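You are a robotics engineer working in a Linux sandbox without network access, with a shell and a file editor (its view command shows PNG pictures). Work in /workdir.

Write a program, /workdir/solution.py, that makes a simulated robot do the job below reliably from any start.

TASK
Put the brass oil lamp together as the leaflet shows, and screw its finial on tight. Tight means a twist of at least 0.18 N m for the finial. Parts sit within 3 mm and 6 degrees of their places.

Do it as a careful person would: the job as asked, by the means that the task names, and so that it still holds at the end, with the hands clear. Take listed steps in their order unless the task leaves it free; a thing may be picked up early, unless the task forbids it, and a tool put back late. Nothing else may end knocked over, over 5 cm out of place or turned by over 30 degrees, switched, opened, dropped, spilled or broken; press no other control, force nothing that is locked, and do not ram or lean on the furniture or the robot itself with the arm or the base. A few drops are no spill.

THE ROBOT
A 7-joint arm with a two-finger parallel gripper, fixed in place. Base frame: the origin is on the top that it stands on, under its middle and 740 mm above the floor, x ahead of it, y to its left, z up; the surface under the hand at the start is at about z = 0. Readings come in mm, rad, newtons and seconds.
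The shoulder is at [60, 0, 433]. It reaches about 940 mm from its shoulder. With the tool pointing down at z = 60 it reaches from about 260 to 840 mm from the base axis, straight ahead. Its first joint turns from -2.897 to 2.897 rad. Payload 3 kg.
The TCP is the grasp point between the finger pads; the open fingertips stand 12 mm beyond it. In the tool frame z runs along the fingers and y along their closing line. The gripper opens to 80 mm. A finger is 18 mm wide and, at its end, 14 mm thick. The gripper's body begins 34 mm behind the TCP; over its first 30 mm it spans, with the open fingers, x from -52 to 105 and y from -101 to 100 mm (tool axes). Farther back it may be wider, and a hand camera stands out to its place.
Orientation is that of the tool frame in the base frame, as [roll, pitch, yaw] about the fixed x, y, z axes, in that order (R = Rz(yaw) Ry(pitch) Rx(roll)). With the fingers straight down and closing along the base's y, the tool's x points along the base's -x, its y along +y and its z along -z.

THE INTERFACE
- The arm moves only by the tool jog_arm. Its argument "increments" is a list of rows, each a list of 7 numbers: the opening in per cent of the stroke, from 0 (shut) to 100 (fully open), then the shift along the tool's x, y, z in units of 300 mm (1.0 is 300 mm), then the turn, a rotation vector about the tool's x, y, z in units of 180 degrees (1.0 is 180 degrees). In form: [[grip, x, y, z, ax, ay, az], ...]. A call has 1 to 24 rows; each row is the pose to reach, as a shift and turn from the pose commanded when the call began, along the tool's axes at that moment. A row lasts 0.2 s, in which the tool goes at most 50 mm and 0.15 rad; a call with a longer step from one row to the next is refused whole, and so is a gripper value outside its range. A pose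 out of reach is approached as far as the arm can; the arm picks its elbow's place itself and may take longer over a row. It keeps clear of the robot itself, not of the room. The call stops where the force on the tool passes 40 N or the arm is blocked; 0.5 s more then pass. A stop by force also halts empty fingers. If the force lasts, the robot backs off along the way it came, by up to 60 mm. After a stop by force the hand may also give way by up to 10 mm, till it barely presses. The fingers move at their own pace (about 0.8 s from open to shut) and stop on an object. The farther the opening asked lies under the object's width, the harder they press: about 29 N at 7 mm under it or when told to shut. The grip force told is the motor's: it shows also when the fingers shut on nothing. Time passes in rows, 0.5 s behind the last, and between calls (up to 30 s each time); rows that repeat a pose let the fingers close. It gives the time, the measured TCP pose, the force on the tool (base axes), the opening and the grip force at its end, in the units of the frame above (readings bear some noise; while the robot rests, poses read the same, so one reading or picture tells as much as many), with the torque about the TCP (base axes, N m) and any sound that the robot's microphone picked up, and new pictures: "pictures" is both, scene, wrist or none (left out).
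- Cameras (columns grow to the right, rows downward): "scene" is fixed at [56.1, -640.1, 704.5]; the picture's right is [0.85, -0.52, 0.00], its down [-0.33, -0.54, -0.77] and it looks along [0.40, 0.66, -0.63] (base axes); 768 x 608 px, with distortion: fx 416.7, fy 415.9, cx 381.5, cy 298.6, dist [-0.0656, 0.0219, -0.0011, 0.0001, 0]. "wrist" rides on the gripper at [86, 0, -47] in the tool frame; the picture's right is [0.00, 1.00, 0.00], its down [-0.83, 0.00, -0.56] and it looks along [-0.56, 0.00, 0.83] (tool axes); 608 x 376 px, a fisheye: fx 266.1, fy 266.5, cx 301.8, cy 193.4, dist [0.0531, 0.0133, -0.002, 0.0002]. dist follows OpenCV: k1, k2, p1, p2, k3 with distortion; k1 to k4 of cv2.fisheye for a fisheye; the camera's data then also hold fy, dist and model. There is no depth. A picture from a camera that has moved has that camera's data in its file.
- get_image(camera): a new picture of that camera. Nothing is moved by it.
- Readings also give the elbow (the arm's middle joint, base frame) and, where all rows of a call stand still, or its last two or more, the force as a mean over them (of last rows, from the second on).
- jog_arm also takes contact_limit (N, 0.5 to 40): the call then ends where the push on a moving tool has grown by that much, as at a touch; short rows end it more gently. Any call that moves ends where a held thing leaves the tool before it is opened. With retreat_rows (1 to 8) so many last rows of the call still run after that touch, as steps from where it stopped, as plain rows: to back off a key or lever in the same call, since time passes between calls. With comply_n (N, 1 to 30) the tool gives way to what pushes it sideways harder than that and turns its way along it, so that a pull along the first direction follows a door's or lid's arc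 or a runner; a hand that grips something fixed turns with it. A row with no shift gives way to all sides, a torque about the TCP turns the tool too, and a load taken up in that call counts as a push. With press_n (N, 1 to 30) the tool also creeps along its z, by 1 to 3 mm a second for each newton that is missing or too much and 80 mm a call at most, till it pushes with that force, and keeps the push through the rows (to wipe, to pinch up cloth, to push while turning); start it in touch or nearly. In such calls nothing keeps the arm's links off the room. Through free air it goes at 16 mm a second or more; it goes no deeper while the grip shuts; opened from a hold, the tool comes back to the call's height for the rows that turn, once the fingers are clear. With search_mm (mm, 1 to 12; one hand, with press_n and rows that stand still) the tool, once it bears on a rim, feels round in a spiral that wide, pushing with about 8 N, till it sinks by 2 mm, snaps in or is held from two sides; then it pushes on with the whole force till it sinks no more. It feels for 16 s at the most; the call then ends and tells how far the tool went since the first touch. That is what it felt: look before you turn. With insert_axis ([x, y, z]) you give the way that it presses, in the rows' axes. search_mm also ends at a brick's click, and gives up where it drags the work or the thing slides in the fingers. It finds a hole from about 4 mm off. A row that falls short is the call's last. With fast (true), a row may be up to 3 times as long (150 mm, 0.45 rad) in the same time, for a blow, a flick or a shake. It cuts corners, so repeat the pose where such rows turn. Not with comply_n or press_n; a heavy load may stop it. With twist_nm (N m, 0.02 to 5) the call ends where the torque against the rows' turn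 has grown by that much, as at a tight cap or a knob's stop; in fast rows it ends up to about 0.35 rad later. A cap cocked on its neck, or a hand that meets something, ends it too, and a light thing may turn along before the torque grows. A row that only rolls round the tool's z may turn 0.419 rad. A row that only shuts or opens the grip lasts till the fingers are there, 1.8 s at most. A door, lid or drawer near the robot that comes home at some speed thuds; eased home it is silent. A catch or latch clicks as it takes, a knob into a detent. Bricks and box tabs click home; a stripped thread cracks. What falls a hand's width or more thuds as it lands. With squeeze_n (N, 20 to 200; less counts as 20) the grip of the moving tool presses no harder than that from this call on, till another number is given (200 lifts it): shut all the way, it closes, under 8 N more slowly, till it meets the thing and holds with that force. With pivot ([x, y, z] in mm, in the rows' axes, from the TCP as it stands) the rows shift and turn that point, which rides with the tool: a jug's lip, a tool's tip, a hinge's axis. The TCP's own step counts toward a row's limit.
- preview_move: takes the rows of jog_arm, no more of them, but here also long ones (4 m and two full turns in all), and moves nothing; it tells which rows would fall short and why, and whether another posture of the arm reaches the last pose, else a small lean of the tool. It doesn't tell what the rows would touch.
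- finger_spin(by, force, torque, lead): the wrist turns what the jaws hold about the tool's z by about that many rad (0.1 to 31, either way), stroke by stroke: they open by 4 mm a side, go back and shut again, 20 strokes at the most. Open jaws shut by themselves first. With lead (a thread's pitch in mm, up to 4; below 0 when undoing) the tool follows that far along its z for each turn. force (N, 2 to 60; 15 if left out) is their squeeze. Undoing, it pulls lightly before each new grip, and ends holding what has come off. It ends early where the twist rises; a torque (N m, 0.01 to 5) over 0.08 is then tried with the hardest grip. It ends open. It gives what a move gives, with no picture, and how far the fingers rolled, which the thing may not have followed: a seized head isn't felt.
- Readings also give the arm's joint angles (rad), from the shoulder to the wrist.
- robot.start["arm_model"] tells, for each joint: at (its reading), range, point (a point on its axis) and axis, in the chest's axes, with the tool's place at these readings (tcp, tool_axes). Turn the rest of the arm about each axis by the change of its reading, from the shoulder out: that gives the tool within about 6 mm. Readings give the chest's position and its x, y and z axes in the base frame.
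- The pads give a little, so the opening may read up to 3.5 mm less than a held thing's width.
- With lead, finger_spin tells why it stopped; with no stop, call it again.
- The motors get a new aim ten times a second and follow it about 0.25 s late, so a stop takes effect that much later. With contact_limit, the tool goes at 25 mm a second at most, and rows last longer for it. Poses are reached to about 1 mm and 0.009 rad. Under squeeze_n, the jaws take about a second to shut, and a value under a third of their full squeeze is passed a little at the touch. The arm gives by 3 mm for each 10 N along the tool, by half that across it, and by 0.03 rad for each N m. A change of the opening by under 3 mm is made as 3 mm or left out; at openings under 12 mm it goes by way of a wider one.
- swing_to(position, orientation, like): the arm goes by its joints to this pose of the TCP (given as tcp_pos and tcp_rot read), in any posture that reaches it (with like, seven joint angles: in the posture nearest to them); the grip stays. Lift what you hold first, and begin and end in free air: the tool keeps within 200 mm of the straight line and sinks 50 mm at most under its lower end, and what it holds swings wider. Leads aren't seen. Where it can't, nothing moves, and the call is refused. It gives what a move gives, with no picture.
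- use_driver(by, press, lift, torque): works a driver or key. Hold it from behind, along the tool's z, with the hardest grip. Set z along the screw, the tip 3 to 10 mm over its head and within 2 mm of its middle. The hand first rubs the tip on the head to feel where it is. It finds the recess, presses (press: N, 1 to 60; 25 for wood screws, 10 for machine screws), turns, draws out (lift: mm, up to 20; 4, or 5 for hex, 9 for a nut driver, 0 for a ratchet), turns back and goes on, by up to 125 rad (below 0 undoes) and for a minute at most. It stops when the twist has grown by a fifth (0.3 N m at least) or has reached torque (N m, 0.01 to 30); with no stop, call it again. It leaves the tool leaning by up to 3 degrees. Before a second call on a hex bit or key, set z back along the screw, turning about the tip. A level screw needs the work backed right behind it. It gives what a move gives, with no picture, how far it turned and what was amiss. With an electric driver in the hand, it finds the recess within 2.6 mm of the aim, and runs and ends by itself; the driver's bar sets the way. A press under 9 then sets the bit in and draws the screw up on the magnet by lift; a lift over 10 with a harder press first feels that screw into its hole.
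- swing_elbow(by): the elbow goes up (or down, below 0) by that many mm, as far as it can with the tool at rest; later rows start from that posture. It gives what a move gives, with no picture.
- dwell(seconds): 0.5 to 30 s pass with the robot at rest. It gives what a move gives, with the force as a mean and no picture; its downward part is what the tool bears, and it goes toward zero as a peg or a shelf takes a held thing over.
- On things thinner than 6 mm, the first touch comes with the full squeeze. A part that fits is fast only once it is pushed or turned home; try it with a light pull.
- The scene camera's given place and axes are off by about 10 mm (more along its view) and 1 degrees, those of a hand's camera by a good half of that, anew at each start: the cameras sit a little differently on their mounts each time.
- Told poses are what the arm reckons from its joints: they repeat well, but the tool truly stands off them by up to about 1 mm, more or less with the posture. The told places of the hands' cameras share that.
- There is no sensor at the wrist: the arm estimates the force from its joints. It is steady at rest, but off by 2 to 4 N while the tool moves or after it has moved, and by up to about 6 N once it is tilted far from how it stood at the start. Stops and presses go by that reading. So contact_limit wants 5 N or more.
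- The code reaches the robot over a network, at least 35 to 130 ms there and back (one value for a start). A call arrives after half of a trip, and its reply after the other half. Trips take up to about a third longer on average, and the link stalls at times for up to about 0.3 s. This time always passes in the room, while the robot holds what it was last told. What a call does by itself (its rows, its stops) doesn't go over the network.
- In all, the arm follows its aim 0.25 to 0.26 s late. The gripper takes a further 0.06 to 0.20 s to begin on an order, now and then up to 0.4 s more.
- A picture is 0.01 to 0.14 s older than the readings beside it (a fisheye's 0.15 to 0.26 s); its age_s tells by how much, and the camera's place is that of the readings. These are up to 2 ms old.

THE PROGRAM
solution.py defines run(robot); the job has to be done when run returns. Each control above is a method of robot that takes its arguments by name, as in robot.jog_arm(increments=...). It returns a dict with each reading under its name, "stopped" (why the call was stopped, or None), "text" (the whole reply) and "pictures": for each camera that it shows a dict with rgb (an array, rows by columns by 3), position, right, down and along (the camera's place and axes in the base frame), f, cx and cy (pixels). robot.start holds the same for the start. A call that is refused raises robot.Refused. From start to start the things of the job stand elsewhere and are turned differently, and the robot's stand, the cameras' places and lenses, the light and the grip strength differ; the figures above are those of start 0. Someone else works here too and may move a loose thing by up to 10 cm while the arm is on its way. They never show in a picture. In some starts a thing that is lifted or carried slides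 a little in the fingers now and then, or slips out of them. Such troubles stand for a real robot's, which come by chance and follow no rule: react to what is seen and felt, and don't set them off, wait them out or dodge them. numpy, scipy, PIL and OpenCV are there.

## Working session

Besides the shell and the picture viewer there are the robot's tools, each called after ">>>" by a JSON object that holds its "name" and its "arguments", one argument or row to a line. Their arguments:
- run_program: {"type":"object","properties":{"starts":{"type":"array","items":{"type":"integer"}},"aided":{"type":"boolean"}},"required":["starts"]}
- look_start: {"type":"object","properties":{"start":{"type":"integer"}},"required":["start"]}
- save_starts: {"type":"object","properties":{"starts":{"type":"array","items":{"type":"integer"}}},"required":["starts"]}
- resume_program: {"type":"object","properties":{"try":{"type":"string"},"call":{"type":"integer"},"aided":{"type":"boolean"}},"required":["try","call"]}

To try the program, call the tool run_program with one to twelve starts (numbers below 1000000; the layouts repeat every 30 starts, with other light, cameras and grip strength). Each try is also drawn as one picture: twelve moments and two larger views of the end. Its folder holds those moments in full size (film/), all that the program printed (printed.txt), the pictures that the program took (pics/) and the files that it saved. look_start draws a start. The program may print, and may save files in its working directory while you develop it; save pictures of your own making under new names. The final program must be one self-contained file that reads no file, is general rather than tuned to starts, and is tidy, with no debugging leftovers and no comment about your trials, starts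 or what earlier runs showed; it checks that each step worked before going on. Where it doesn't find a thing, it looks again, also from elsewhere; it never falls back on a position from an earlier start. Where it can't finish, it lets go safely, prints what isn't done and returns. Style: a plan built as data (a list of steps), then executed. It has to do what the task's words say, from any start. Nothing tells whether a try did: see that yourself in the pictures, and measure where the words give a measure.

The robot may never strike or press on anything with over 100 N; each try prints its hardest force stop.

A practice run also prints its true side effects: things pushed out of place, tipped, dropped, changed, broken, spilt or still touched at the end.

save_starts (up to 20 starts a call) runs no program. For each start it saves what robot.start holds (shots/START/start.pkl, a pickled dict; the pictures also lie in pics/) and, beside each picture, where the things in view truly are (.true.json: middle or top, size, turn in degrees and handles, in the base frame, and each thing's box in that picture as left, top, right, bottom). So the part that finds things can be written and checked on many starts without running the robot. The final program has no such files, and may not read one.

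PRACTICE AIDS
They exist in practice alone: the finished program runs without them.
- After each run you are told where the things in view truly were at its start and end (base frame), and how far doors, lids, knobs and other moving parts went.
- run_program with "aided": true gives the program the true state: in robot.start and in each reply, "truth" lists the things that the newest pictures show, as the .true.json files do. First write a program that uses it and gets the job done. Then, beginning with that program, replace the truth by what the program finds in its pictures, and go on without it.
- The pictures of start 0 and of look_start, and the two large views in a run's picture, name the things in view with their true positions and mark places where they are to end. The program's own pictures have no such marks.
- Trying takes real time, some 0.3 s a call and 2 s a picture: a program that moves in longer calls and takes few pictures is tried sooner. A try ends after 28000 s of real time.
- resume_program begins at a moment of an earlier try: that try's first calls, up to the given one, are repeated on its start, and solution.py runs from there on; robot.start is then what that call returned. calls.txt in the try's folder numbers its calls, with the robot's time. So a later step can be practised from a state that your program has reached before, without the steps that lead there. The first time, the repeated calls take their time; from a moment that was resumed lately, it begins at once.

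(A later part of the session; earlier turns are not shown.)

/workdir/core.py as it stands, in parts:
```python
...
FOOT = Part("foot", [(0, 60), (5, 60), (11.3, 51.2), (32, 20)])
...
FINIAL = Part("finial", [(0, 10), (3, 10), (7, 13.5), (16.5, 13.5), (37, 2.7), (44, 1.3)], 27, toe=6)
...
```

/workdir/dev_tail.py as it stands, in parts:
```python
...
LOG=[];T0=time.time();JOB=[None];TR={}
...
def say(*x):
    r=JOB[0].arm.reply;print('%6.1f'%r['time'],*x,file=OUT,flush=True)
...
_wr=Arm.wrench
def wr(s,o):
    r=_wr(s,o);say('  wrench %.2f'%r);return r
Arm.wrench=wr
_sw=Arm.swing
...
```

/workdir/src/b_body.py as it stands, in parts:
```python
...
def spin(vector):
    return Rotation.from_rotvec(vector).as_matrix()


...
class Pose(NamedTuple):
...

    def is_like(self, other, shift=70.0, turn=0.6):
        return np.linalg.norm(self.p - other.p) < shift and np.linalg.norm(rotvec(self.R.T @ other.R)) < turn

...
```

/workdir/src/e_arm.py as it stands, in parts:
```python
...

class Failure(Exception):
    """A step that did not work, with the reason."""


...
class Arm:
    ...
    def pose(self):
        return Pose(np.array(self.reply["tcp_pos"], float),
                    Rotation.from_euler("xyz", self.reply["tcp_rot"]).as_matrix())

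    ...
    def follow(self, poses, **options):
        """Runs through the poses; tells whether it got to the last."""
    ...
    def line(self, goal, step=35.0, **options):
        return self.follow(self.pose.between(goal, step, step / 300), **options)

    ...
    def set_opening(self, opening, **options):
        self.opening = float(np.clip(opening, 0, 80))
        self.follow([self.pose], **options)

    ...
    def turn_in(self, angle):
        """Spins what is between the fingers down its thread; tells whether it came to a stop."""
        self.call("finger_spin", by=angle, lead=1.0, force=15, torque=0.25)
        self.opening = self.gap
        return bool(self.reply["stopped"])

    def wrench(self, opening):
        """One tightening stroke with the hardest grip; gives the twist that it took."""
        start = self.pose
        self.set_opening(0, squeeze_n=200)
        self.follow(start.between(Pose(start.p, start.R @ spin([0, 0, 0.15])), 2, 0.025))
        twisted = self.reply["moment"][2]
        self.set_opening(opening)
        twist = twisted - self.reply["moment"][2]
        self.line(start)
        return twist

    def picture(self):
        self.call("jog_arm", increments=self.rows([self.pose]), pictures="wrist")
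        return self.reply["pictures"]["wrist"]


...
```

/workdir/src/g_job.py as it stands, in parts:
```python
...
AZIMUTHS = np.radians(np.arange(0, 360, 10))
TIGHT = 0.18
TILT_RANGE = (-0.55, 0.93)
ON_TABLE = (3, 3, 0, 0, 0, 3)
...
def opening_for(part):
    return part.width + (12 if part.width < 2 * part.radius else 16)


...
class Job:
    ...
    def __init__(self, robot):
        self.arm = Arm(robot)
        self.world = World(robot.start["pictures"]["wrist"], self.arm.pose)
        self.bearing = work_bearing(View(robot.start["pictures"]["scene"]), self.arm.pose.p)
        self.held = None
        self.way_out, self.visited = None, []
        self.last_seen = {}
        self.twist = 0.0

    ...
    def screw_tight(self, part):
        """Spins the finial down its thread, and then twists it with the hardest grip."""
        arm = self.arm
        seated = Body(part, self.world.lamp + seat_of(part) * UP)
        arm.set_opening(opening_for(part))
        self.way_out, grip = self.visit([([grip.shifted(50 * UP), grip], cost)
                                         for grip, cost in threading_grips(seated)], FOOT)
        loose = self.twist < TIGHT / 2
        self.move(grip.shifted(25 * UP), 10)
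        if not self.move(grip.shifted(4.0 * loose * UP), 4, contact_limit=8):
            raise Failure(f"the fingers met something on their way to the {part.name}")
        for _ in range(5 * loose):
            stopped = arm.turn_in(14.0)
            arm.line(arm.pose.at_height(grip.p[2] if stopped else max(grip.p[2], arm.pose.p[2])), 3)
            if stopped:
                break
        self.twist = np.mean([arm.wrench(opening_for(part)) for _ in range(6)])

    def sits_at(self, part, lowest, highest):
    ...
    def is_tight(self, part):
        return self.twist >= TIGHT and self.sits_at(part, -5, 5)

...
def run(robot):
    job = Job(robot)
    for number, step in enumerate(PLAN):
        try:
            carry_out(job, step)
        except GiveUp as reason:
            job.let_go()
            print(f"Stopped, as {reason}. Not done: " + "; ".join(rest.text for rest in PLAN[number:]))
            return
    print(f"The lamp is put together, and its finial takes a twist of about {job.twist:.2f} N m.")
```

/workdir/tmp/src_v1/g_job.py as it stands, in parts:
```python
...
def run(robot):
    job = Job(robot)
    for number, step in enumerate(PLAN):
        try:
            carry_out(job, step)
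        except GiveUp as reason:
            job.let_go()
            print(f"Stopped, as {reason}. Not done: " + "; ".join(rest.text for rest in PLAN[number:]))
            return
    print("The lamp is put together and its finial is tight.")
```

>>> {"name": "resume_program", "arguments": {
  "try": "023_start12",
  "call": 267,
  "aided": true
}}

```text
start 12: the program ran to its end; ended at 817 s after 134 calls; force stops 0; side effects: none; picture: runs/024_start12/film.png
truly, at the start (base frame, mm): lamp foot middle [476.0, 79.0, 103.0], turned -153.0 degrees; bell piece middle [280.0, -8.0, 9.0], turned -168.0 degrees; vase piece middle [731.0, 270.0, 15.0], turned -6.0 degrees; disc piece middle [322.0, -103.0, 6.0], turned -146.0 degrees; spool piece middle [566.0, 196.0, 12.0], turned -32.0 degrees; large oil dish middle [168.0, -223.0, 13.0], turned -146.0 degrees; ball piece middle [527.0, 289.0, 10.0], turned 103.0 degrees; small oil dish middle [312.0, 131.0, 11.0], turned -60.0 degrees; cone piece middle [373.0, -21.0, 6.0], turned 38.0 degrees; finial middle [338.0, 323.0, 14.0], turned -177.0 degrees; leaflet middle [678.0, -82.0, 133.0], turned -138.0 degrees
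truly, at the end (base frame, mm): lamp foot middle [476.0, 79.0, 103.0], turned -153.0 degrees; bell piece middle [476.0, 79.0, 41.0], turned -159.0 degrees; vase piece middle [476.0, 79.0, 65.0], turned -77.0 degrees; disc piece middle [476.0, 79.0, 86.0], turned -116.0 degrees; large oil dish middle [476.0, 79.0, 129.0], turned -117.0 degrees; ball piece middle [475.0, 79.0, 152.0], turned 32.0 degrees; small oil dish middle [476.0, 79.0, 173.0], turned -102.0 degrees; cone piece middle [476.0, 79.0, 190.0], turned 96.0 degrees; finial middle [476.0, 79.0, 218.0], turned -83.0 degrees; leaflet middle [678.0, -82.0, 133.0], turned -138.0 degrees
0  finial -71.0 foot -153.0 [476.0, 79.0, 218.0] 0.13 2.358
7 M 0.28 rot 2.337  finial -71.0 foot -153.0 [476.0, 79.0, 218.0] 0.23 2.334
8 M 0.33 rot 2.319  finial -72.0 foot -153.0 [476.0, 79.0, 218.0] 0.24 2.316
9 M 0.27 rot 2.295  finial -72.0 foot -153.0 [476.0, 79.0, 218.0] 0.21 2.293
hold [0.24, 0.15, 0.16, 0.15, 0.12] 0.164
open [0.12, 0.12, 0.12, 0.12, 0.11] 0.118 [3.141, -0.014, 2.292] M 0.18 rot 2.896  [0.18, 0.19, 0.19] 0.187
stroke 24 M 0.14 rot 2.300  [0.01, 0.01, -0.01] 0.003
   open [-0.08, -0.1, -0.09] -0.090 2.295 finial -74.0 foot -153.0 [476.0, 79.0, 218.0] M 0.13 rot 2.896 
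stroke 12 M 0.21 rot 2.294  [0.15, 0.13, 0.13] 0.137
   open [0.08, 0.08, 0.08] 0.080 2.292 finial -76.0 foot -153.0 [476.0, 79.0, 218.0] M 0.02 rot 2.893 
stroke 4 M 0.31 rot 2.300  [0.23, 0.19, 0.17] 0.197
   open [0.1, 0.09, 0.09] 0.093 2.288 finial -81.0 foot -153.0 [476.0, 79.0, 218.0] M 0.12 rot 2.890 
stroke 12 M 0.13 rot 2.297  [0.11, 0.08, 0.08] 0.090
   open [0.0, 0.0, 0.01] 0.003 2.295 finial -82.0 foot -153.0 [476.0, 79.0, 218.0] M 0.06 rot 2.894 
shut [0.01, 0.08, 0.08] 0.057
back 0 M -0.09 rot 2.904  finial -82.0 foot -153.0 [476.0, 79.0, 218.0] 0.01 2.908
back 1 M -0.10 rot 2.930  finial -82.0 foot -153.0 [476.0, 79.0, 218.0] -0.06 2.932
back 2 M -0.02 rot 2.948  finial -81.0 foot -153.0 [476.0, 79.0, 218.0] -0.02 2.948
back 3 M 0.01 rot 2.962  finial -81.0 foot -153.0 [476.0, 79.0, 218.0] -0.05 2.967
back 4 M -0.07 rot 2.986  finial -81.0 foot -153.0 [476.0, 79.0, 218.0] -0.01 2.988
back 5 M -0.05 rot 3.012  finial -81.0 foot -153.0 [476.0, 79.0, 218.0] 0.01 3.012
back 6 M -0.02 rot 3.030  finial -81.0 foot -153.0 [476.0, 79.0, 218.0] -0.01 3.03
back 7 M -0.12 rot 3.046  finial -81.0 foot -153.0 [476.0, 79.0, 218.0] -0.07 3.046
open [-0.02, -0.03, -0.03, -0.03, -0.02] -0.026
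again M 0.21 rot 2.559  finial -83.0 foot -153.0 [476.0, 79.0, 218.0]
down 214.3 [-3.4, 0.8, 2.6] [-3.41, 0.61, 2.74]
down 214.3 [-4.6, 0.3, 5.3] [-4.43, 0.43, 5.39]
down 214.2 [-5.4, 0.2, 8.2] [-5.53, 0.26, 8.1]
down 214.2 [-5.5, 0.3, 8.1] [-5.47, 0.27, 8.06]
down 214.2 [-6.8, 0.0, 10.7] [-6.57, 0.08, 10.74]
down 214.2 [-7.4, -0.1, 13.3] [-7.5, -0.08, 13.33]
down 213.8 [-7.5, -0.2, 14.2] [-7.5, -0.16, 14.33]
down 213.6 [-7.5, -0.2, 14.5] [-7.59, -0.14, 14.54]
down 213.3 [-7.7, 0.0, 14.9] [-7.77, -0.13, 14.86]
down 211.5 [-6.5, -0.7, 13.8] [-6.48, -0.7, 13.84]
down 211.2 [-6.0, -2.9, 14.5] [-5.89, -2.67, 14.41]
down 210.9 [-7.4, -2.4, 17.0] [-7.35, -2.64, 17.09]
[-2.1, 0.7, -0.9]
```

```bash
cd /workdir; cat runs/024_start12/printed.txt | cut -c1-200
```

```text
open [0.18, 0.18, 0.18, 0.18, 0.18, 0.18] 0.180 finial -69.0 foot -153.0 [476.0, 79.0, 218.0] [0.2 0.1 0.  2.6 0.  0.4 0.8]
shut [0.2, 0.19, 0.23] 0.207 23.5 [3.14, -0.016, 2.491]
0 M 0.43 rot 2.480  finial -69.0 foot -153.0 [476.0, 79.0, 218.0] 0.31 2.479
1 M 0.37 rot 2.457  finial -69.0 foot -153.0 [476.0, 79.0, 218.0] 0.28 2.454
2 M 0.36 rot 2.444  finial -70.0 foot -153.0 [476.0, 79.0, 218.0] 0.3 2.44
3 M 0.27 rot 2.419  finial -70.0 foot -153.0 [476.0, 79.0, 218.0] 0.19 2.415
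4 M 0.30 rot 2.398  finial -71.0 foot -153.0 [476.0, 79.0, 218.0] 0.22 2.396
5 M 0.20 rot 2.377  finial -71.0 foot -153.0 [476.0, 79.0, 218.0] 0.14 2.374
6 M 0.25 rot 2.360  finial -71.0 foot -153.0 [476.0, 79.0, 218.0] 0.13 2.358
7 M 0.28 rot 2.337  finial -71.0 foot -153.0 [476.0, 79.0, 218.0] 0.23 2.334
8 M 0.33 rot 2.319  finial -72.0 foot -153.0 [476.0, 79.0, 218.0] 0.24 2.316
9 M 0.27 rot 2.295  finial -72.0 foot -153.0 [476.0, 79.0, 218.0] 0.21 2.293
hold [0.24, 0.15, 0.16, 0.15, 0.12] 0.164
open [0.12, 0.12, 0.12, 0.12, 0.11] 0.118 [3.141, -0.014, 2.292] M 0.18 rot 2.896  [0.18, 0.19, 0.19] 0.187
stroke 24 M 0.14 rot 2.300  [0.01, 0.01, -0.01] 0.003
   open [-0.08, -0.1, -0.09] -0.090 2.295 finial -74.0 foot -153.0 [476.0, 79.0, 218.0] M 0.13 rot 2.896 
stroke 12 M 0.21 rot 2.294  [0.15, 0.13, 0.13] 0.137
   open [0.08, 0.08, 0.08] 0.080 2.292 finial -76.0 foot -153.0 [476.0, 79.0, 218.0] M 0.02 rot 2.893 
stroke 4 M 0.31 rot 2.300  [0.23, 0.19, 0.17] 0.197
   open [0.1, 0.09, 0.09] 0.093 2.288 finial -81.0 foot -153.0 [476.0, 79.0, 218.0] M 0.12 rot 2.890 
stroke 12 M 0.13 rot 2.297  [0.11, 0.08, 0.08] 0.090
   open [0.0, 0.0, 0.01] 0.003 2.295 finial -82.0 foot -153.0 [476.0, 79.0, 218.0] M 0.06 rot 2.894 
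shut [0.01, 0.08, 0.08] 0.057
back 0 M -0.09 rot 2.904  finial -82.0 foot -153.0 [476.0, 79.0, 218.0] 0.01 2.908
back 1 M -0.10 rot 2.930  finial -82.0 foot -153.0 [476.0, 79.0, 218.0] -0.06 2.932
back 2 M -0.02 rot 2.948  finial -81.0 foot -153.0 [476.0, 79.0, 218.0] -0.02 2.948
back 3 M 0.01 rot 2.962  finial -81.0 foot -153.0 [476.0, 79.0, 218.0] -0.05 2.967
back 4 M -0.07 rot 2.986  finial -81.0 foot -153.0 [476.0, 79.0, 218.0] -0.01 2.988
back 5 M -0.05 rot 3.012  finial -81.0 foot -153.0 [476.0, 79.0, 218.0] 0.01 3.012
back 6 M -0.02 rot 3.030  finial -81.0 foot -153.0 [476.0, 79.0, 218.0] -0.01 3.03
back 7 M -0.12 rot 3.046  finial -81.0 foot -153.0 [476.0, 79.0, 218.0] -0.07 3.046
open [-0.02, -0.03, -0.03, -0.03, -0.02] -0.026
again M 0.21 rot 2.559  finial -83.0 foot -153.0 [476.0, 79.0, 218.0]
down 214.3 [-3.4, 0.8, 2.6] [-3.41, 0.61, 2.74]
down 214.3 [-4.6, 0.3, 5.3] [-4.43, 0.43, 5.39]
down 214.2 [-5.4, 0.2, 8.2] [-5.53, 0.26, 8.1]
down 214.2 [-5.5, 0.3, 8.1] [-5.47, 0.27, 8.06]
down 214.2 [-6.8, 0.0, 10.7] [-6.57, 0.08, 10.74]
down 214.2 [-7.4, -0.1, 13.3] [-7.5, -0.08, 13.33]
down 213.8 [-7.5, -0.2, 14.2] [-7.5, -0.16, 14.33]
down 213.6 [-7.5, -0.2, 14.5] [-7.59, -0.14, 14.54]
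down 213.3 [-7.7, 0.0, 14.9] [-7.77, -0.13, 14.86]
down 211.5 [-6.5, -0.7, 13.8] [-6.48, -0.7, 13.84]
down 211.2 [-6.0, -2.9, 14.5] [-5.89, -2.67, 14.41]
down 210.9 [-7.4, -2.4, 17.0] [-7.35, -2.64, 17.09]
[-2.1, 0.7, -0.9]
```

```bash
cd /workdir && python - <<'E'
p='/workdir/src/e_arm.py';s=open(p).read()
old=s[s.index('    def wrench('):s.index('    def picture(')]
new='''    def wrench(self, start, opening):
        """One brisk tightening stroke with a hard grip; tells whether it met the twist that is wanted."""
        self.line(start)
        self.set_opening(0, squeeze_n=34)
        here = self.pose
        self.follow([here.rolled(angle) for angle in (0.2, 0.4, 0.6)], twist_nm=TWIST)
        met = "torque grew" in (self.reply["stopped"] or "")
        self.set_opening(opening)
        return met

'''
s=s.replace(old,new).replace("force=15, torque=0.25","force=15, torque=TWIST")
s=s.replace('''class Failure(Exception)''','''TWIST = 0.25  # N m; the finial needs 0.18, and the arm's reading of it is coarse


class Failure(Exception)''')
open(p,'w').write(s)
p='/workdir/src/b_body.py';s=open(p).read()
s=s.replace('''    def is_like(''','''    def rolled(self, angle):
        return Pose(self.p, self.R @ spin([0, 0, angle]))

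    def is_like(''')
open(p,'w').write(s)
p='/workdir/src/g_job.py';s=open(p).read()
s=s.replace("TIGHT = 0.18\n","").replace("self.twist = 0.0","self.tight_strokes = 0").replace("loose = self.twist < TIGHT / 2","loose = self.tight_strokes == 0")
s=s.replace("        self.twist = np.mean([arm.wrench(opening_for(part)) for _ in range(6)])\n","""        start = arm.pose.rolled(-0.6)
        self.tight_strokes = sum(arm.wrench(start, opening_for(part)) for _ in range(4))
""").replace("return self.twist >= TIGHT and","return self.tight_strokes >= 2 and")
s=s.replace('''print(f"The lamp is put together, and its finial takes a twist of about {job.twist:.2f} N m.")''','''print("The lamp is put together and its finial is tight.")''')
s=s.replace("and then twists it with the hardest grip","and then twists it with a hard grip")
open(p,'w').write(s)
p='/workdir/dev_tail.py';s=open(p).read()
old=s[s.index('def wr(s,o)'):s.index('Arm.wrench=wr')]
s=s.replace(old,'''def wr(s,*a):
    if TR and not LOG[-1][0].startswith('screw'): s.picture();say('  before',TR[FINIAL]['yaw'],TR[FOOT]['yaw'])
    r=_wr(s,*a)
    if TR: s.picture()
    say('  wrench',r,(TR[FINIAL]['yaw'],TR[FOOT]['yaw']) if TR else '');return r
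''');open(p,'w').write(s)
E
sh mk.sh; python -c "import core"
```

```text
(no output)
```

>>> {"name": "run_program", "arguments": {
  "starts": [0,1,2,3,4,5],
  "aided": true
}}

```text
start 0: the program ran to its end; ended at 697 s after 281 calls; force stops 0; side effects: none; picture: runs/025_start0/film.png
truly, at the start (base frame, mm): lamp foot middle [405.0, 174.0, 103.0], turned 129.0 degrees; bell piece middle [381.0, -61.0, 9.0], turned -131.0 degrees; vase piece middle [825.0, 337.0, 15.0], turned -138.0 degrees; disc piece middle [288.0, -59.0, 6.0], turned -145.0 degrees; spool piece middle [502.0, 264.0, 12.0], turned -3.0 degrees; large oil dish middle [500.0, 13.0, 13.0], turned -8.0 degrees; ball piece middle [568.0, 121.0, 10.0], turned 75.0 degrees; small oil dish middle [567.0, 364.0, 11.0], turned 63.0 degrees; cone piece middle [269.0, -228.0, 6.0], turned -83.0 degrees; finial middle [732.0, 255.0, 14.0], turned 158.0 degrees
truly, at the end (base frame, mm): lamp foot middle [405.0, 174.0, 103.0], turned 129.0 degrees; bell piece middle [405.0, 174.0, 41.0], turned -120.0 degrees; vase piece middle [405.0, 174.0, 65.0], turned 102.0 degrees; disc piece middle [404.0, 174.0, 86.0], turned -77.0 degrees; large oil dish middle [405.0, 174.0, 129.0], turned -7.0 degrees; ball piece middle [405.0, 174.0, 152.0], turned 45.0 degrees; small oil dish middle [405.0, 174.0, 173.0], turned -8.0 degrees; cone piece middle [405.0, 174.0, 190.0], turned -43.0 degrees; finial middle [405.0, 174.0, 218.0], turned -94.0 degrees; leaflet middle [684.0, -93.0, 133.0], turned -135.0 degrees
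The lamp is put together and its finial is tight.

start 1: the program ran to its end; ended at 447 s after 222 calls; force stops 0; side effects: none; picture: runs/025_start1/film.png
truly, at the start (base frame, mm): lamp foot middle [406.0, 127.0, 103.0], turned 25.0 degrees; bell piece middle [570.0, 56.0, 9.0], turned 18.0 degrees; vase piece middle [530.0, 247.0, 15.0], turned 139.0 degrees; disc piece middle [681.0, 38.0, 6.0], turned 0.0 degrees; spool piece middle [471.0, 294.0, 12.0], turned 114.0 degrees; large oil dish middle [691.0, 271.0, 13.0], turned -6.0 degrees; ball piece middle [279.0, 108.0, 10.0], turned 99.0 degrees; small oil dish middle [348.0, 281.0, 11.0], turned 170.0 degrees; cone piece middle [710.0, 100.0, 6.0], turned 33.0 degrees; finial middle [204.0, 109.0, 14.0], turned -128.0 degrees; leaflet middle [424.0, 460.0, 133.0], turned -5.0 degrees
truly, at the end (base frame, mm): lamp foot middle [406.0, 127.0, 103.0], turned 25.0 degrees; bell piece middle [406.0, 127.0, 41.0], turned 18.0 degrees; vase piece middle [406.0, 127.0, 65.0], turned 148.0 degrees; disc piece middle [406.0, 127.0, 86.0], turned -50.0 degrees; large oil dish middle [406.0, 127.0, 129.0], turned 65.0 degrees; ball piece middle [407.0, 127.0, 152.0], turned -151.0 degrees; small oil dish middle [406.0, 126.0, 173.0], turned 110.0 degrees; cone piece middle [406.0, 127.0, 190.0], turned -26.0 degrees; finial middle [204.0, 109.0, 14.0], turned -128.0 degrees; leaflet middle [424.0, 460.0, 133.0], turned -5.0 degrees
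start the finial on its thread: no pose for it is in reach and clear
start the finial on its thread: no pose for it is in reach and clear
start the finial on its thread: no pose for it is in reach and clear
start the finial on its thread: no pose for it is in reach and clear
start the finial on its thread: no pose for it is in reach and clear
start the finial on its thread: no pose for it is in reach and clear
Stopped, as it did not work in 6 attempts. Not done: start the finial on its thread; screw the finial tight

start 2: the program ran to its end; ended at 46 s after 25 calls; force stops 0; side effects: none; picture: runs/025_start2/film.png
truly, at the start (base frame, mm): lamp foot middle [295.0, 228.0, 103.0], turned -8.0 degrees; bell piece middle [170.0, 165.0, 9.0], turned -98.0 degrees; vase piece middle [303.0, 551.0, 15.0], turned -122.0 degrees; disc piece middle [188.0, 37.0, 6.0], turned -53.0 degrees; spool piece middle [177.0, 461.0, 12.0], turned 18.0 degrees; large oil dish middle [345.0, 18.0, 13.0], turned 33.0 degrees; ball piece middle [184.0, 298.0, 10.0], turned 163.0 degrees; small oil dish middle [100.0, 261.0, 11.0], turned -88.0 degrees; cone piece middle [226.0, -114.0, 6.0], turned -125.0 degrees; finial middle [253.0, 331.0, 14.0], turned 14.0 degrees; leaflet middle [535.0, 333.0, 133.0], turned -94.0 degrees
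truly, at the end (base frame, mm): lamp foot middle [295.0, 228.0, 103.0], turned -8.0 degrees; bell piece middle [170.0, 165.0, 9.0], turned -98.0 degrees; vase piece middle [303.0, 551.0, 15.0], turned -122.0 degrees; disc piece middle [188.0, 37.0, 6.0], turned -53.0 degrees; spool piece middle [177.0, 461.0, 12.0], turned 18.0 degrees; large oil dish middle [345.0, 18.0, 13.0], turned 33.0 degrees; ball piece middle [184.0, 298.0, 10.0], turned 163.0 degrees; small oil dish middle [100.0, 261.0, 11.0], turned -88.0 degrees; cone piece middle [226.0, -114.0, 6.0], turned -125.0 degrees; finial middle [253.0, 331.0, 14.0], turned 14.0 degrees; leaflet middle [535.0, 333.0, 133.0], turned -94.0 degrees
put the bell on the rod: no pose for it is in reach and clear
put the bell on the rod: no pose for it is in reach and clear
put the bell on the rod: no pose for it is in reach and clear
put the bell on the rod: no pose for it is in reach and clear
put the bell on the rod: no pose for it is in reach and clear
put the bell on the rod: no pose for it is in reach and clear
Stopped, as it did not work in 6 attempts. Not done: put the bell on the rod; put the vase on the rod; put the disc on the rod; put the spool on the rod; put the large dish on the rod; put the ball on the rod; put the small dish on the rod; put the cone on the rod; start the finial on its thread; screw the finial tight

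start 3: the program ran to its end; ended at 609 s after 321 calls; force stops 0; side effects: none; picture: runs/025_start3/film.png
truly, at the start (base frame, mm): lamp foot middle [143.0, -283.0, 103.0], turned 101.0 degrees; bell piece middle [-98.0, -320.0, 9.0], turned 135.0 degrees; vase piece middle [187.0, -529.0, 15.0], turned -94.0 degrees; disc piece middle [33.0, -365.0, 6.0], turned -52.0 degrees; spool piece middle [7.0, -421.0, 12.0], turned -135.0 degrees; large oil dish middle [-263.0, -113.0, 13.0], turned 51.0 degrees; ball piece middle [74.0, -429.0, 10.0], turned -169.0 degrees; small oil dish middle [363.0, -675.0, 11.0], turned -140.0 degrees; cone piece middle [51.0, -497.0, 6.0], turned -22.0 degrees; finial middle [320.0, -320.0, 14.0], turned 58.0 degrees; leaflet middle [-215.0, -501.0, 133.0], turned 136.0 degrees
truly, at the end (base frame, mm): lamp foot middle [143.0, -283.0, 103.0], turned 101.0 degrees; bell piece middle [142.0, -283.0, 41.0], turned 125.0 degrees; vase piece middle [142.0, -282.0, 65.0], turned 175.0 degrees; large oil dish middle [142.0, -283.0, 129.0], turned 81.0 degrees; small oil dish middle [142.0, -283.0, 173.0], turned 80.0 degrees; cone piece middle [142.0, -283.0, 190.0], turned -92.0 degrees; finial middle [425.0, -369.0, 22.0], turned -139.0 degrees
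start the finial on its thread: no pose for it is in reach and clear
start the finial on its thread: no pose for it is in reach and clear
start the finial on its thread: no pose for it is in reach and clear
start the finial on its thread: no pose for it is in reach and clear
start the finial on its thread: no pose for it is in reach and clear
start the finial on its thread: no pose for it is in reach and clear
Stopped, as it did not work in 6 attempts. Not done: start the finial on its thread; screw the finial tight

start 4: the program ran to its end; ended at 686 s after 282 calls; force stops 0; side effects: none; picture: runs/025_start4/film.png
truly, at the start (base frame, mm): lamp foot middle [413.0, -227.0, 103.0], turned -98.0 degrees; bell piece middle [174.0, -225.0, 9.0], turned 175.0 degrees; vase piece middle [660.0, -119.0, 15.0], turned -131.0 degrees; disc piece middle [242.0, -399.0, 6.0], turned -29.0 degrees; spool piece middle [546.0, -114.0, 12.0], turned 132.0 degrees; large oil dish middle [40.0, -265.0, 13.0], turned 13.0 degrees; ball piece middle [355.0, -100.0, 10.0], turned 93.0 degrees; small oil dish middle [256.0, -167.0, 11.0], turned 104.0 degrees; cone piece middle [206.0, -281.0, 6.0], turned -3.0 degrees; finial middle [613.0, -357.0, 14.0], turned 130.0 degrees; leaflet middle [304.0, -549.0, 133.0], turned -179.0 degrees
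truly, at the end (base frame, mm): lamp foot middle [413.0, -227.0, 103.0], turned -98.0 degrees; bell piece middle [413.0, -228.0, 41.0], turned -155.0 degrees; vase piece middle [413.0, -227.0, 65.0], turned 157.0 degrees; disc piece middle [413.0, -227.0, 86.0], turned -59.0 degrees; large oil dish middle [413.0, -227.0, 129.0], turned 62.0 degrees; ball piece middle [413.0, -227.0, 152.0], turned 43.0 degrees; small oil dish middle [413.0, -227.0, 173.0], turned 161.0 degrees; cone piece middle [413.0, -227.0, 190.0], turned 4.0 degrees; finial middle [413.0, -227.0, 218.0], turned -71.0 degrees; leaflet middle [304.0, -549.0, 133.0], turned -179.0 degrees
The lamp is put together and its finial is tight.

start 5: the program ran to its end; ended at 326 s after 155 calls; force stops 0; side effects: none; picture: runs/025_start5/film.png
truly, at the start (base frame, mm): lamp foot middle [411.0, 189.0, 103.0], turned 158.0 degrees; bell piece middle [674.0, 97.0, 9.0], turned 16.0 degrees; vase piece middle [523.0, 16.0, 15.0], turned -3.0 degrees; disc piece middle [537.0, 168.0, 6.0], turned -14.0 degrees; spool piece middle [253.0, 227.0, 12.0], turned -27.0 degrees; large oil dish middle [651.0, 228.0, 13.0], turned 91.0 degrees; ball piece middle [285.0, 171.0, 10.0], turned -40.0 degrees; small oil dish middle [164.0, 267.0, 11.0], turned 91.0 degrees; cone piece middle [815.0, 159.0, 6.0], turned 121.0 degrees; finial middle [346.0, 29.0, 14.0], turned 13.0 degrees
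truly, at the end (base frame, mm): lamp foot middle [411.0, 189.0, 103.0], turned 158.0 degrees; bell piece middle [411.0, 188.0, 41.0], turned -15.0 degrees; vase piece middle [411.0, 188.0, 65.0], turned -15.0 degrees; disc piece middle [411.0, 189.0, 86.0], turned 14.0 degrees; spool piece middle [411.0, 189.0, 104.0], turned -58.0 degrees; large oil dish middle [411.0, 189.0, 129.0], turned 41.0 degrees; ball piece middle [285.0, 171.0, 10.0], turned -40.0 degrees; small oil dish middle [164.0, 267.0, 11.0], turned 91.0 degrees; cone piece middle [815.0, 159.0, 6.0], turned 121.0 degrees; finial middle [346.0, 29.0, 14.0], turned 13.0 degrees; leaflet middle [342.0, 457.0, 133.0], turned -2.0 degrees
put the disc on the rod: the disc slipped out of the fingers
put the ball on the rod: no pose for it is in reach and clear
put the ball on the rod: no pose for it is in reach and clear
put the ball on the rod: no pose for it is in reach and clear
put the ball on the rod: no pose for it is in reach and clear
put the ball on the rod: no pose for it is in reach and clear
put the ball on the rod: no pose for it is in reach and clear
Stopped, as it did not work in 6 attempts. Not done: put the ball on the rod; put the small dish on the rod; put the cone on the rod; start the finial on its thread; screw the finial tight
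```

```bash
cd /workdir && ls && wc -l src/* && cat mk.sh tr.sh && cat src/a_head.py src/b_body.py
```

```text
all_truth.txt
body.py
cam.py
core.py
dev_job.py
dev_t1.py
dev_tail.py
dev_truth.py
exp_base.py
job.py
kin0.py
mk.sh
mont.py
pics
runs
shots
solution.py
src
start0
tmp
tr.sh
vt.py
   11 src/a_head.py
  210 src/b_body.py
  129 src/c_parts.py
  287 src/d_see.py
  206 src/e_arm.py
  197 src/f_world.py
  497 src/g_job.py
 1537 total
cd /workdir; cat src/a_head.py src/b_body.py src/c_parts.py src/d_see.py src/e_arm.py src/f_world.py src/g_job.py > core.py
cat core.py dev_tail.py > solution.py
# usage: tr.sh run  -> compact trace
grep -v "  pic " /workdir/runs/$1/trace.txt | awk '!/    close/ || /False/ || /lean [1-9]/' | cut -c1-${2:-190}
from contextlib import suppress
from functools import cached_property
from itertools import islice
from typing import Callable, NamedTuple

import cv2
import numpy as np
from scipy import ndimage
from scipy.optimize import least_squares, linear_sum_assignment
from scipy.spatial import ConvexHull
from scipy.spatial.transform import Rotation


# ---------------------------------------------------------------- geometry

UP = np.array([0.0, 0.0, 1.0])


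def unit(v):
    return v / np.linalg.norm(v, axis=-1, keepdims=True)


def heading(angle):
    return np.array([np.cos(angle), np.sin(angle), 0.0])


def square_to(axis):
    """Two unit vectors square to an axis and to each other."""
    u = unit(np.cross(axis, [0.6, 0.48, 0.64] if abs(axis @ [0.6, 0.48, 0.64]) < 0.9 else UP))
    return u, np.cross(axis, u)


def spin(vector):
    return Rotation.from_rotvec(vector).as_matrix()


def rotvec(matrix):
    return Rotation.from_matrix(matrix).as_rotvec()


def wrap(angle):
    return (angle + np.pi) % (2 * np.pi) - np.pi


def hand_down(azimuth, tilt=0.0):
    """Tool axes with the camera toward azimuth; a tilt over 0 raises the camera."""
    x = heading(azimuth)
    return np.column_stack([x, np.cross(-UP, x), -UP]) @ spin([0, tilt, 0])


class Pose(NamedTuple):
    p: np.ndarray
    R: np.ndarray

    def shifted(self, shift):
        return Pose(self.p + shift, self.R)

    def at_height(self, z):
        return Pose(np.array([self.p[0], self.p[1], z]), self.R)

    def rolled(self, angle):
        return Pose(self.p, self.R @ spin([0, 0, angle]))

    def is_like(self, other, shift=70.0, turn=0.6):
        return np.linalg.norm(self.p - other.p) < shift and np.linalg.norm(rotvec(self.R.T @ other.R)) < turn

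    def between(self, other, step, turn_step):
        """Evenly spaced poses after this one, up to the other."""
        shift, turn = other.p - self.p, rotvec(self.R.T @ other.R)
        n = max(1, int(np.ceil(max(np.linalg.norm(shift) / step, np.linalg.norm(turn) / turn_step))))
        return [Pose(self.p + shift * k / n, self.R @ spin(turn * k / n)) for k in range(1, n + 1)]


# ---------------------------------------------------------------- the arm's model

SHOULDER = np.array([60.0, 0.0, 433.0])
LINKS = [(0, 0, 0), (0, 0, -1), (0, 316, 1), (82.5, 0, 1), (-82.5, 384, -1), (0, 0, 1), (88, 0, 1)]
JOINT_SIGN = np.array([1, 1, 1, -1, 1, -1, 1])
JOINT_ZERO = np.array([0, 0, 0, 0, 0, np.pi, np.pi])
JOINT_LOW = np.array([-2.86, -1.72, -2.86, 0.52, -2.86, -0.57, -3.64])
JOINT_HIGH = np.array([2.86, 1.72, 2.86, 3.03, 2.86, 3.12, 2.07])
TOOL_LENGTH = 207.1


def link_frames(q):
    """The frames of the seven links and of the tool, as 4 x 4 matrices."""
    frame = np.eye(4)
    frame[:3, 3] = SHOULDER
    frames = []
    for (a, d, quarter), angle in zip(LINKS, JOINT_SIGN * q + JOINT_ZERO):
        c, s, flat = np.cos(angle), np.sin(angle), 1 - abs(quarter)
        frame = frame @ np.array([[c, -s, 0, a],
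                                  [s * flat, c * flat, -quarter, -d * quarter],
                                  [s * quarter, c * quarter, flat, d * flat],
                                  [0, 0, 0, 1]])
        frames.append(frame)
    tool = frame.copy()
    tool[:3, 3] += TOOL_LENGTH * frame[:3, 2]
    return np.array(frames + [tool])


def tool_pose(q):
    frame = link_frames(q)[7]
    return Pose(frame[:3, 3], frame[:3, :3])


def solve_joints(pose, q):
    """Joint angles near q for a pose, kept off their limits; None if there are none."""
    q = np.array(q, float)
    for k in range(24):
        frames = link_frames(q)
        p, R = frames[7, :3, 3], frames[7, :3, :3]
        error = np.r_[(pose.p - p) / 300, rotvec(pose.R @ R.T)]
        axes = frames[:7, :3, 2] * JOINT_SIGN[:, None]
        jacobian = np.hstack([np.cross(axes, p - frames[:7, :3, 3]) / 300, axes]).T
        left, gains, right = np.linalg.svd(jacobian)
        push = np.maximum(JOINT_LOW + 0.2 - q, 0) - np.maximum(q - JOINT_HIGH + 0.2, 0)
        idle = right[6]
        slide = np.clip(idle @ push / (idle ** 2 @ (push != 0) + 0.05), -0.25, 0.25) if k < 16 else 0.0
        if np.abs(error).max() < 2e-3 and abs(slide) < 0.02:
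            return q if np.all((q > JOINT_LOW + 0.06) & (q < JOINT_HIGH - 0.06)) else None
        step = right[:6].T @ (left.T @ error * gains / (gains ** 2 + 1e-4))
        q += step * min(1.0, 0.4 / max(np.abs(step).max(), 1e-9)) + slide * idle
    return None


def posture(pose):
    """Joint angles for a pose with the elbow up; None if there are none."""
    wrist = pose.p - TOOL_LENGTH * pose.R[:, 2] - SHOULDER
    bearing = np.clip(np.arctan2(wrist[1], wrist[0]), -2.6, 2.6)
    azimuth = np.arctan2(pose.R[1, 1], pose.R[0, 1]) + np.pi / 2
    roll = wrap(bearing + np.pi - azimuth + 0.79) - 0.79
    return solve_joints(pose, [bearing, 0.7, 0.0, 2.2, 0.0, 0.2, roll])


def strain(q):
    """How close a posture comes to the joints' limits; 0 is well inside them."""
    return np.sum(np.maximum(0.65 - np.minimum(q - JOINT_LOW, JOINT_HIGH - q), 0) ** 2)


def box_points(x, y, z, spacing=14.0):
    """Points on the faces of a box, as spheres without a radius."""
    lines = [np.linspace(a, b, int(np.ceil((b - a) / spacing)) + 1) for a, b in (x, y, z)]
    grid = np.stack(np.meshgrid(*lines), -1).reshape(-1, 3)
    outer = np.any((grid == grid.min(0)) | (grid == grid.max(0)), axis=1)
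    return np.c_[grid[outer], np.zeros(outer.sum())]


HAND = np.vstack([
    box_points((-21, 21), (-102, 102), (-76, -35)),
    box_points((-32, 32), (-104, 104), (-110, -76)),
    box_points((-53, -31), (-17, 17), (-84, -45)),
    box_points((-32, 32), (-90, -40), (-138, -108)),
    [(93, y, -67, 18) for y in (-6, 6)],
    [(x, 0, -105 + 0.38 * x, 9) for x in (35, 48, 61, 74)],
    [(0, 0, z, 47) for z in (-140, -170, -200, -230)],
])
ARM_SPHERES = {
    2: [(0, 0, -100, 62), (60, 50, 0, 65)],
    3: [(0, 0, 50, 62), (-82, 95, 0, 62)],
    4: [(0, 0, 0, 56), (0, 45, 0, 56), (0, 80, 0, 54), (0, 75, -60, 45), (0, 60, -120, 48),
        (0, 25, -175, 56), (0, 0, -230, 60)],
    5: [(45, 0, 0, 52)],
}


def finger_points(gap):
    finger = np.vstack([box_points((-9, 9), (gap / 2, gap / 2 + 14), (-6, 12), 7.0),
                        box_points((-10, 10), (gap / 2 + 6, gap / 2 + 26), (-35, -12), 10.0)])
    return np.vstack([finger, finger * [1, -1, 1, 1]])


def placed(spheres, R, p):
    spheres = np.asarray(spheres, float)
    return np.c_[spheres[:, :3] @ R.T + p, spheres[:, 3]]


def arm_spheres(q):
    frames = link_frames(q)
    return np.vstack([placed(s, frames[k, :3, :3], frames[k, :3, 3]) for k, s in ARM_SPHERES.items()])


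# ---------------------------------------------------------------- obstacles

class Post(NamedTuple):
    """An upright cylinder that the robot keeps a margin from."""
    xy: tuple
    radius: float
    top: float
    margin: float
    bottom: float = -50.0

    def distance(self, points):
        out = np.hypot(*(points[:, :2] - self.xy).T) - self.radius
        over = np.maximum(points[:, 2] - self.top, self.bottom - points[:, 2])
        return np.where((out > 0) & (over > 0), np.hypot(out, over), np.maximum(out, over))


class Block(NamedTuple):
    """A convex body, given by its faces, that the robot keeps a margin from."""
    normals: np.ndarray
    offsets: np.ndarray
    margin: float

    def distance(self, points):
        return (points @ self.normals.T - self.offsets).max(axis=1)


def room_left(spheres, obstacles):
    """The least distance beyond the margins; below 0 is too close."""
    return min((o.distance(spheres[:, :3]) - spheres[:, 3]).min() - o.margin for o in obstacles)


STAND = [
    Block(np.vstack([np.eye(3), -np.eye(3)]), np.array([152, 222, 100, 200, 122, -68]), 5.0),
    Post((0, 0), 95, 70, 5.0),
    Post(SHOULDER[:2], 72, 300, 10.0, bottom=100),
    Post((0, 0), 105, 190, 10.0, bottom=100),
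    Post(SHOULDER[:2], 105, 480, 10.0, bottom=300),
    Post((-165, 185), 45, 2000, 25.0),
]
```

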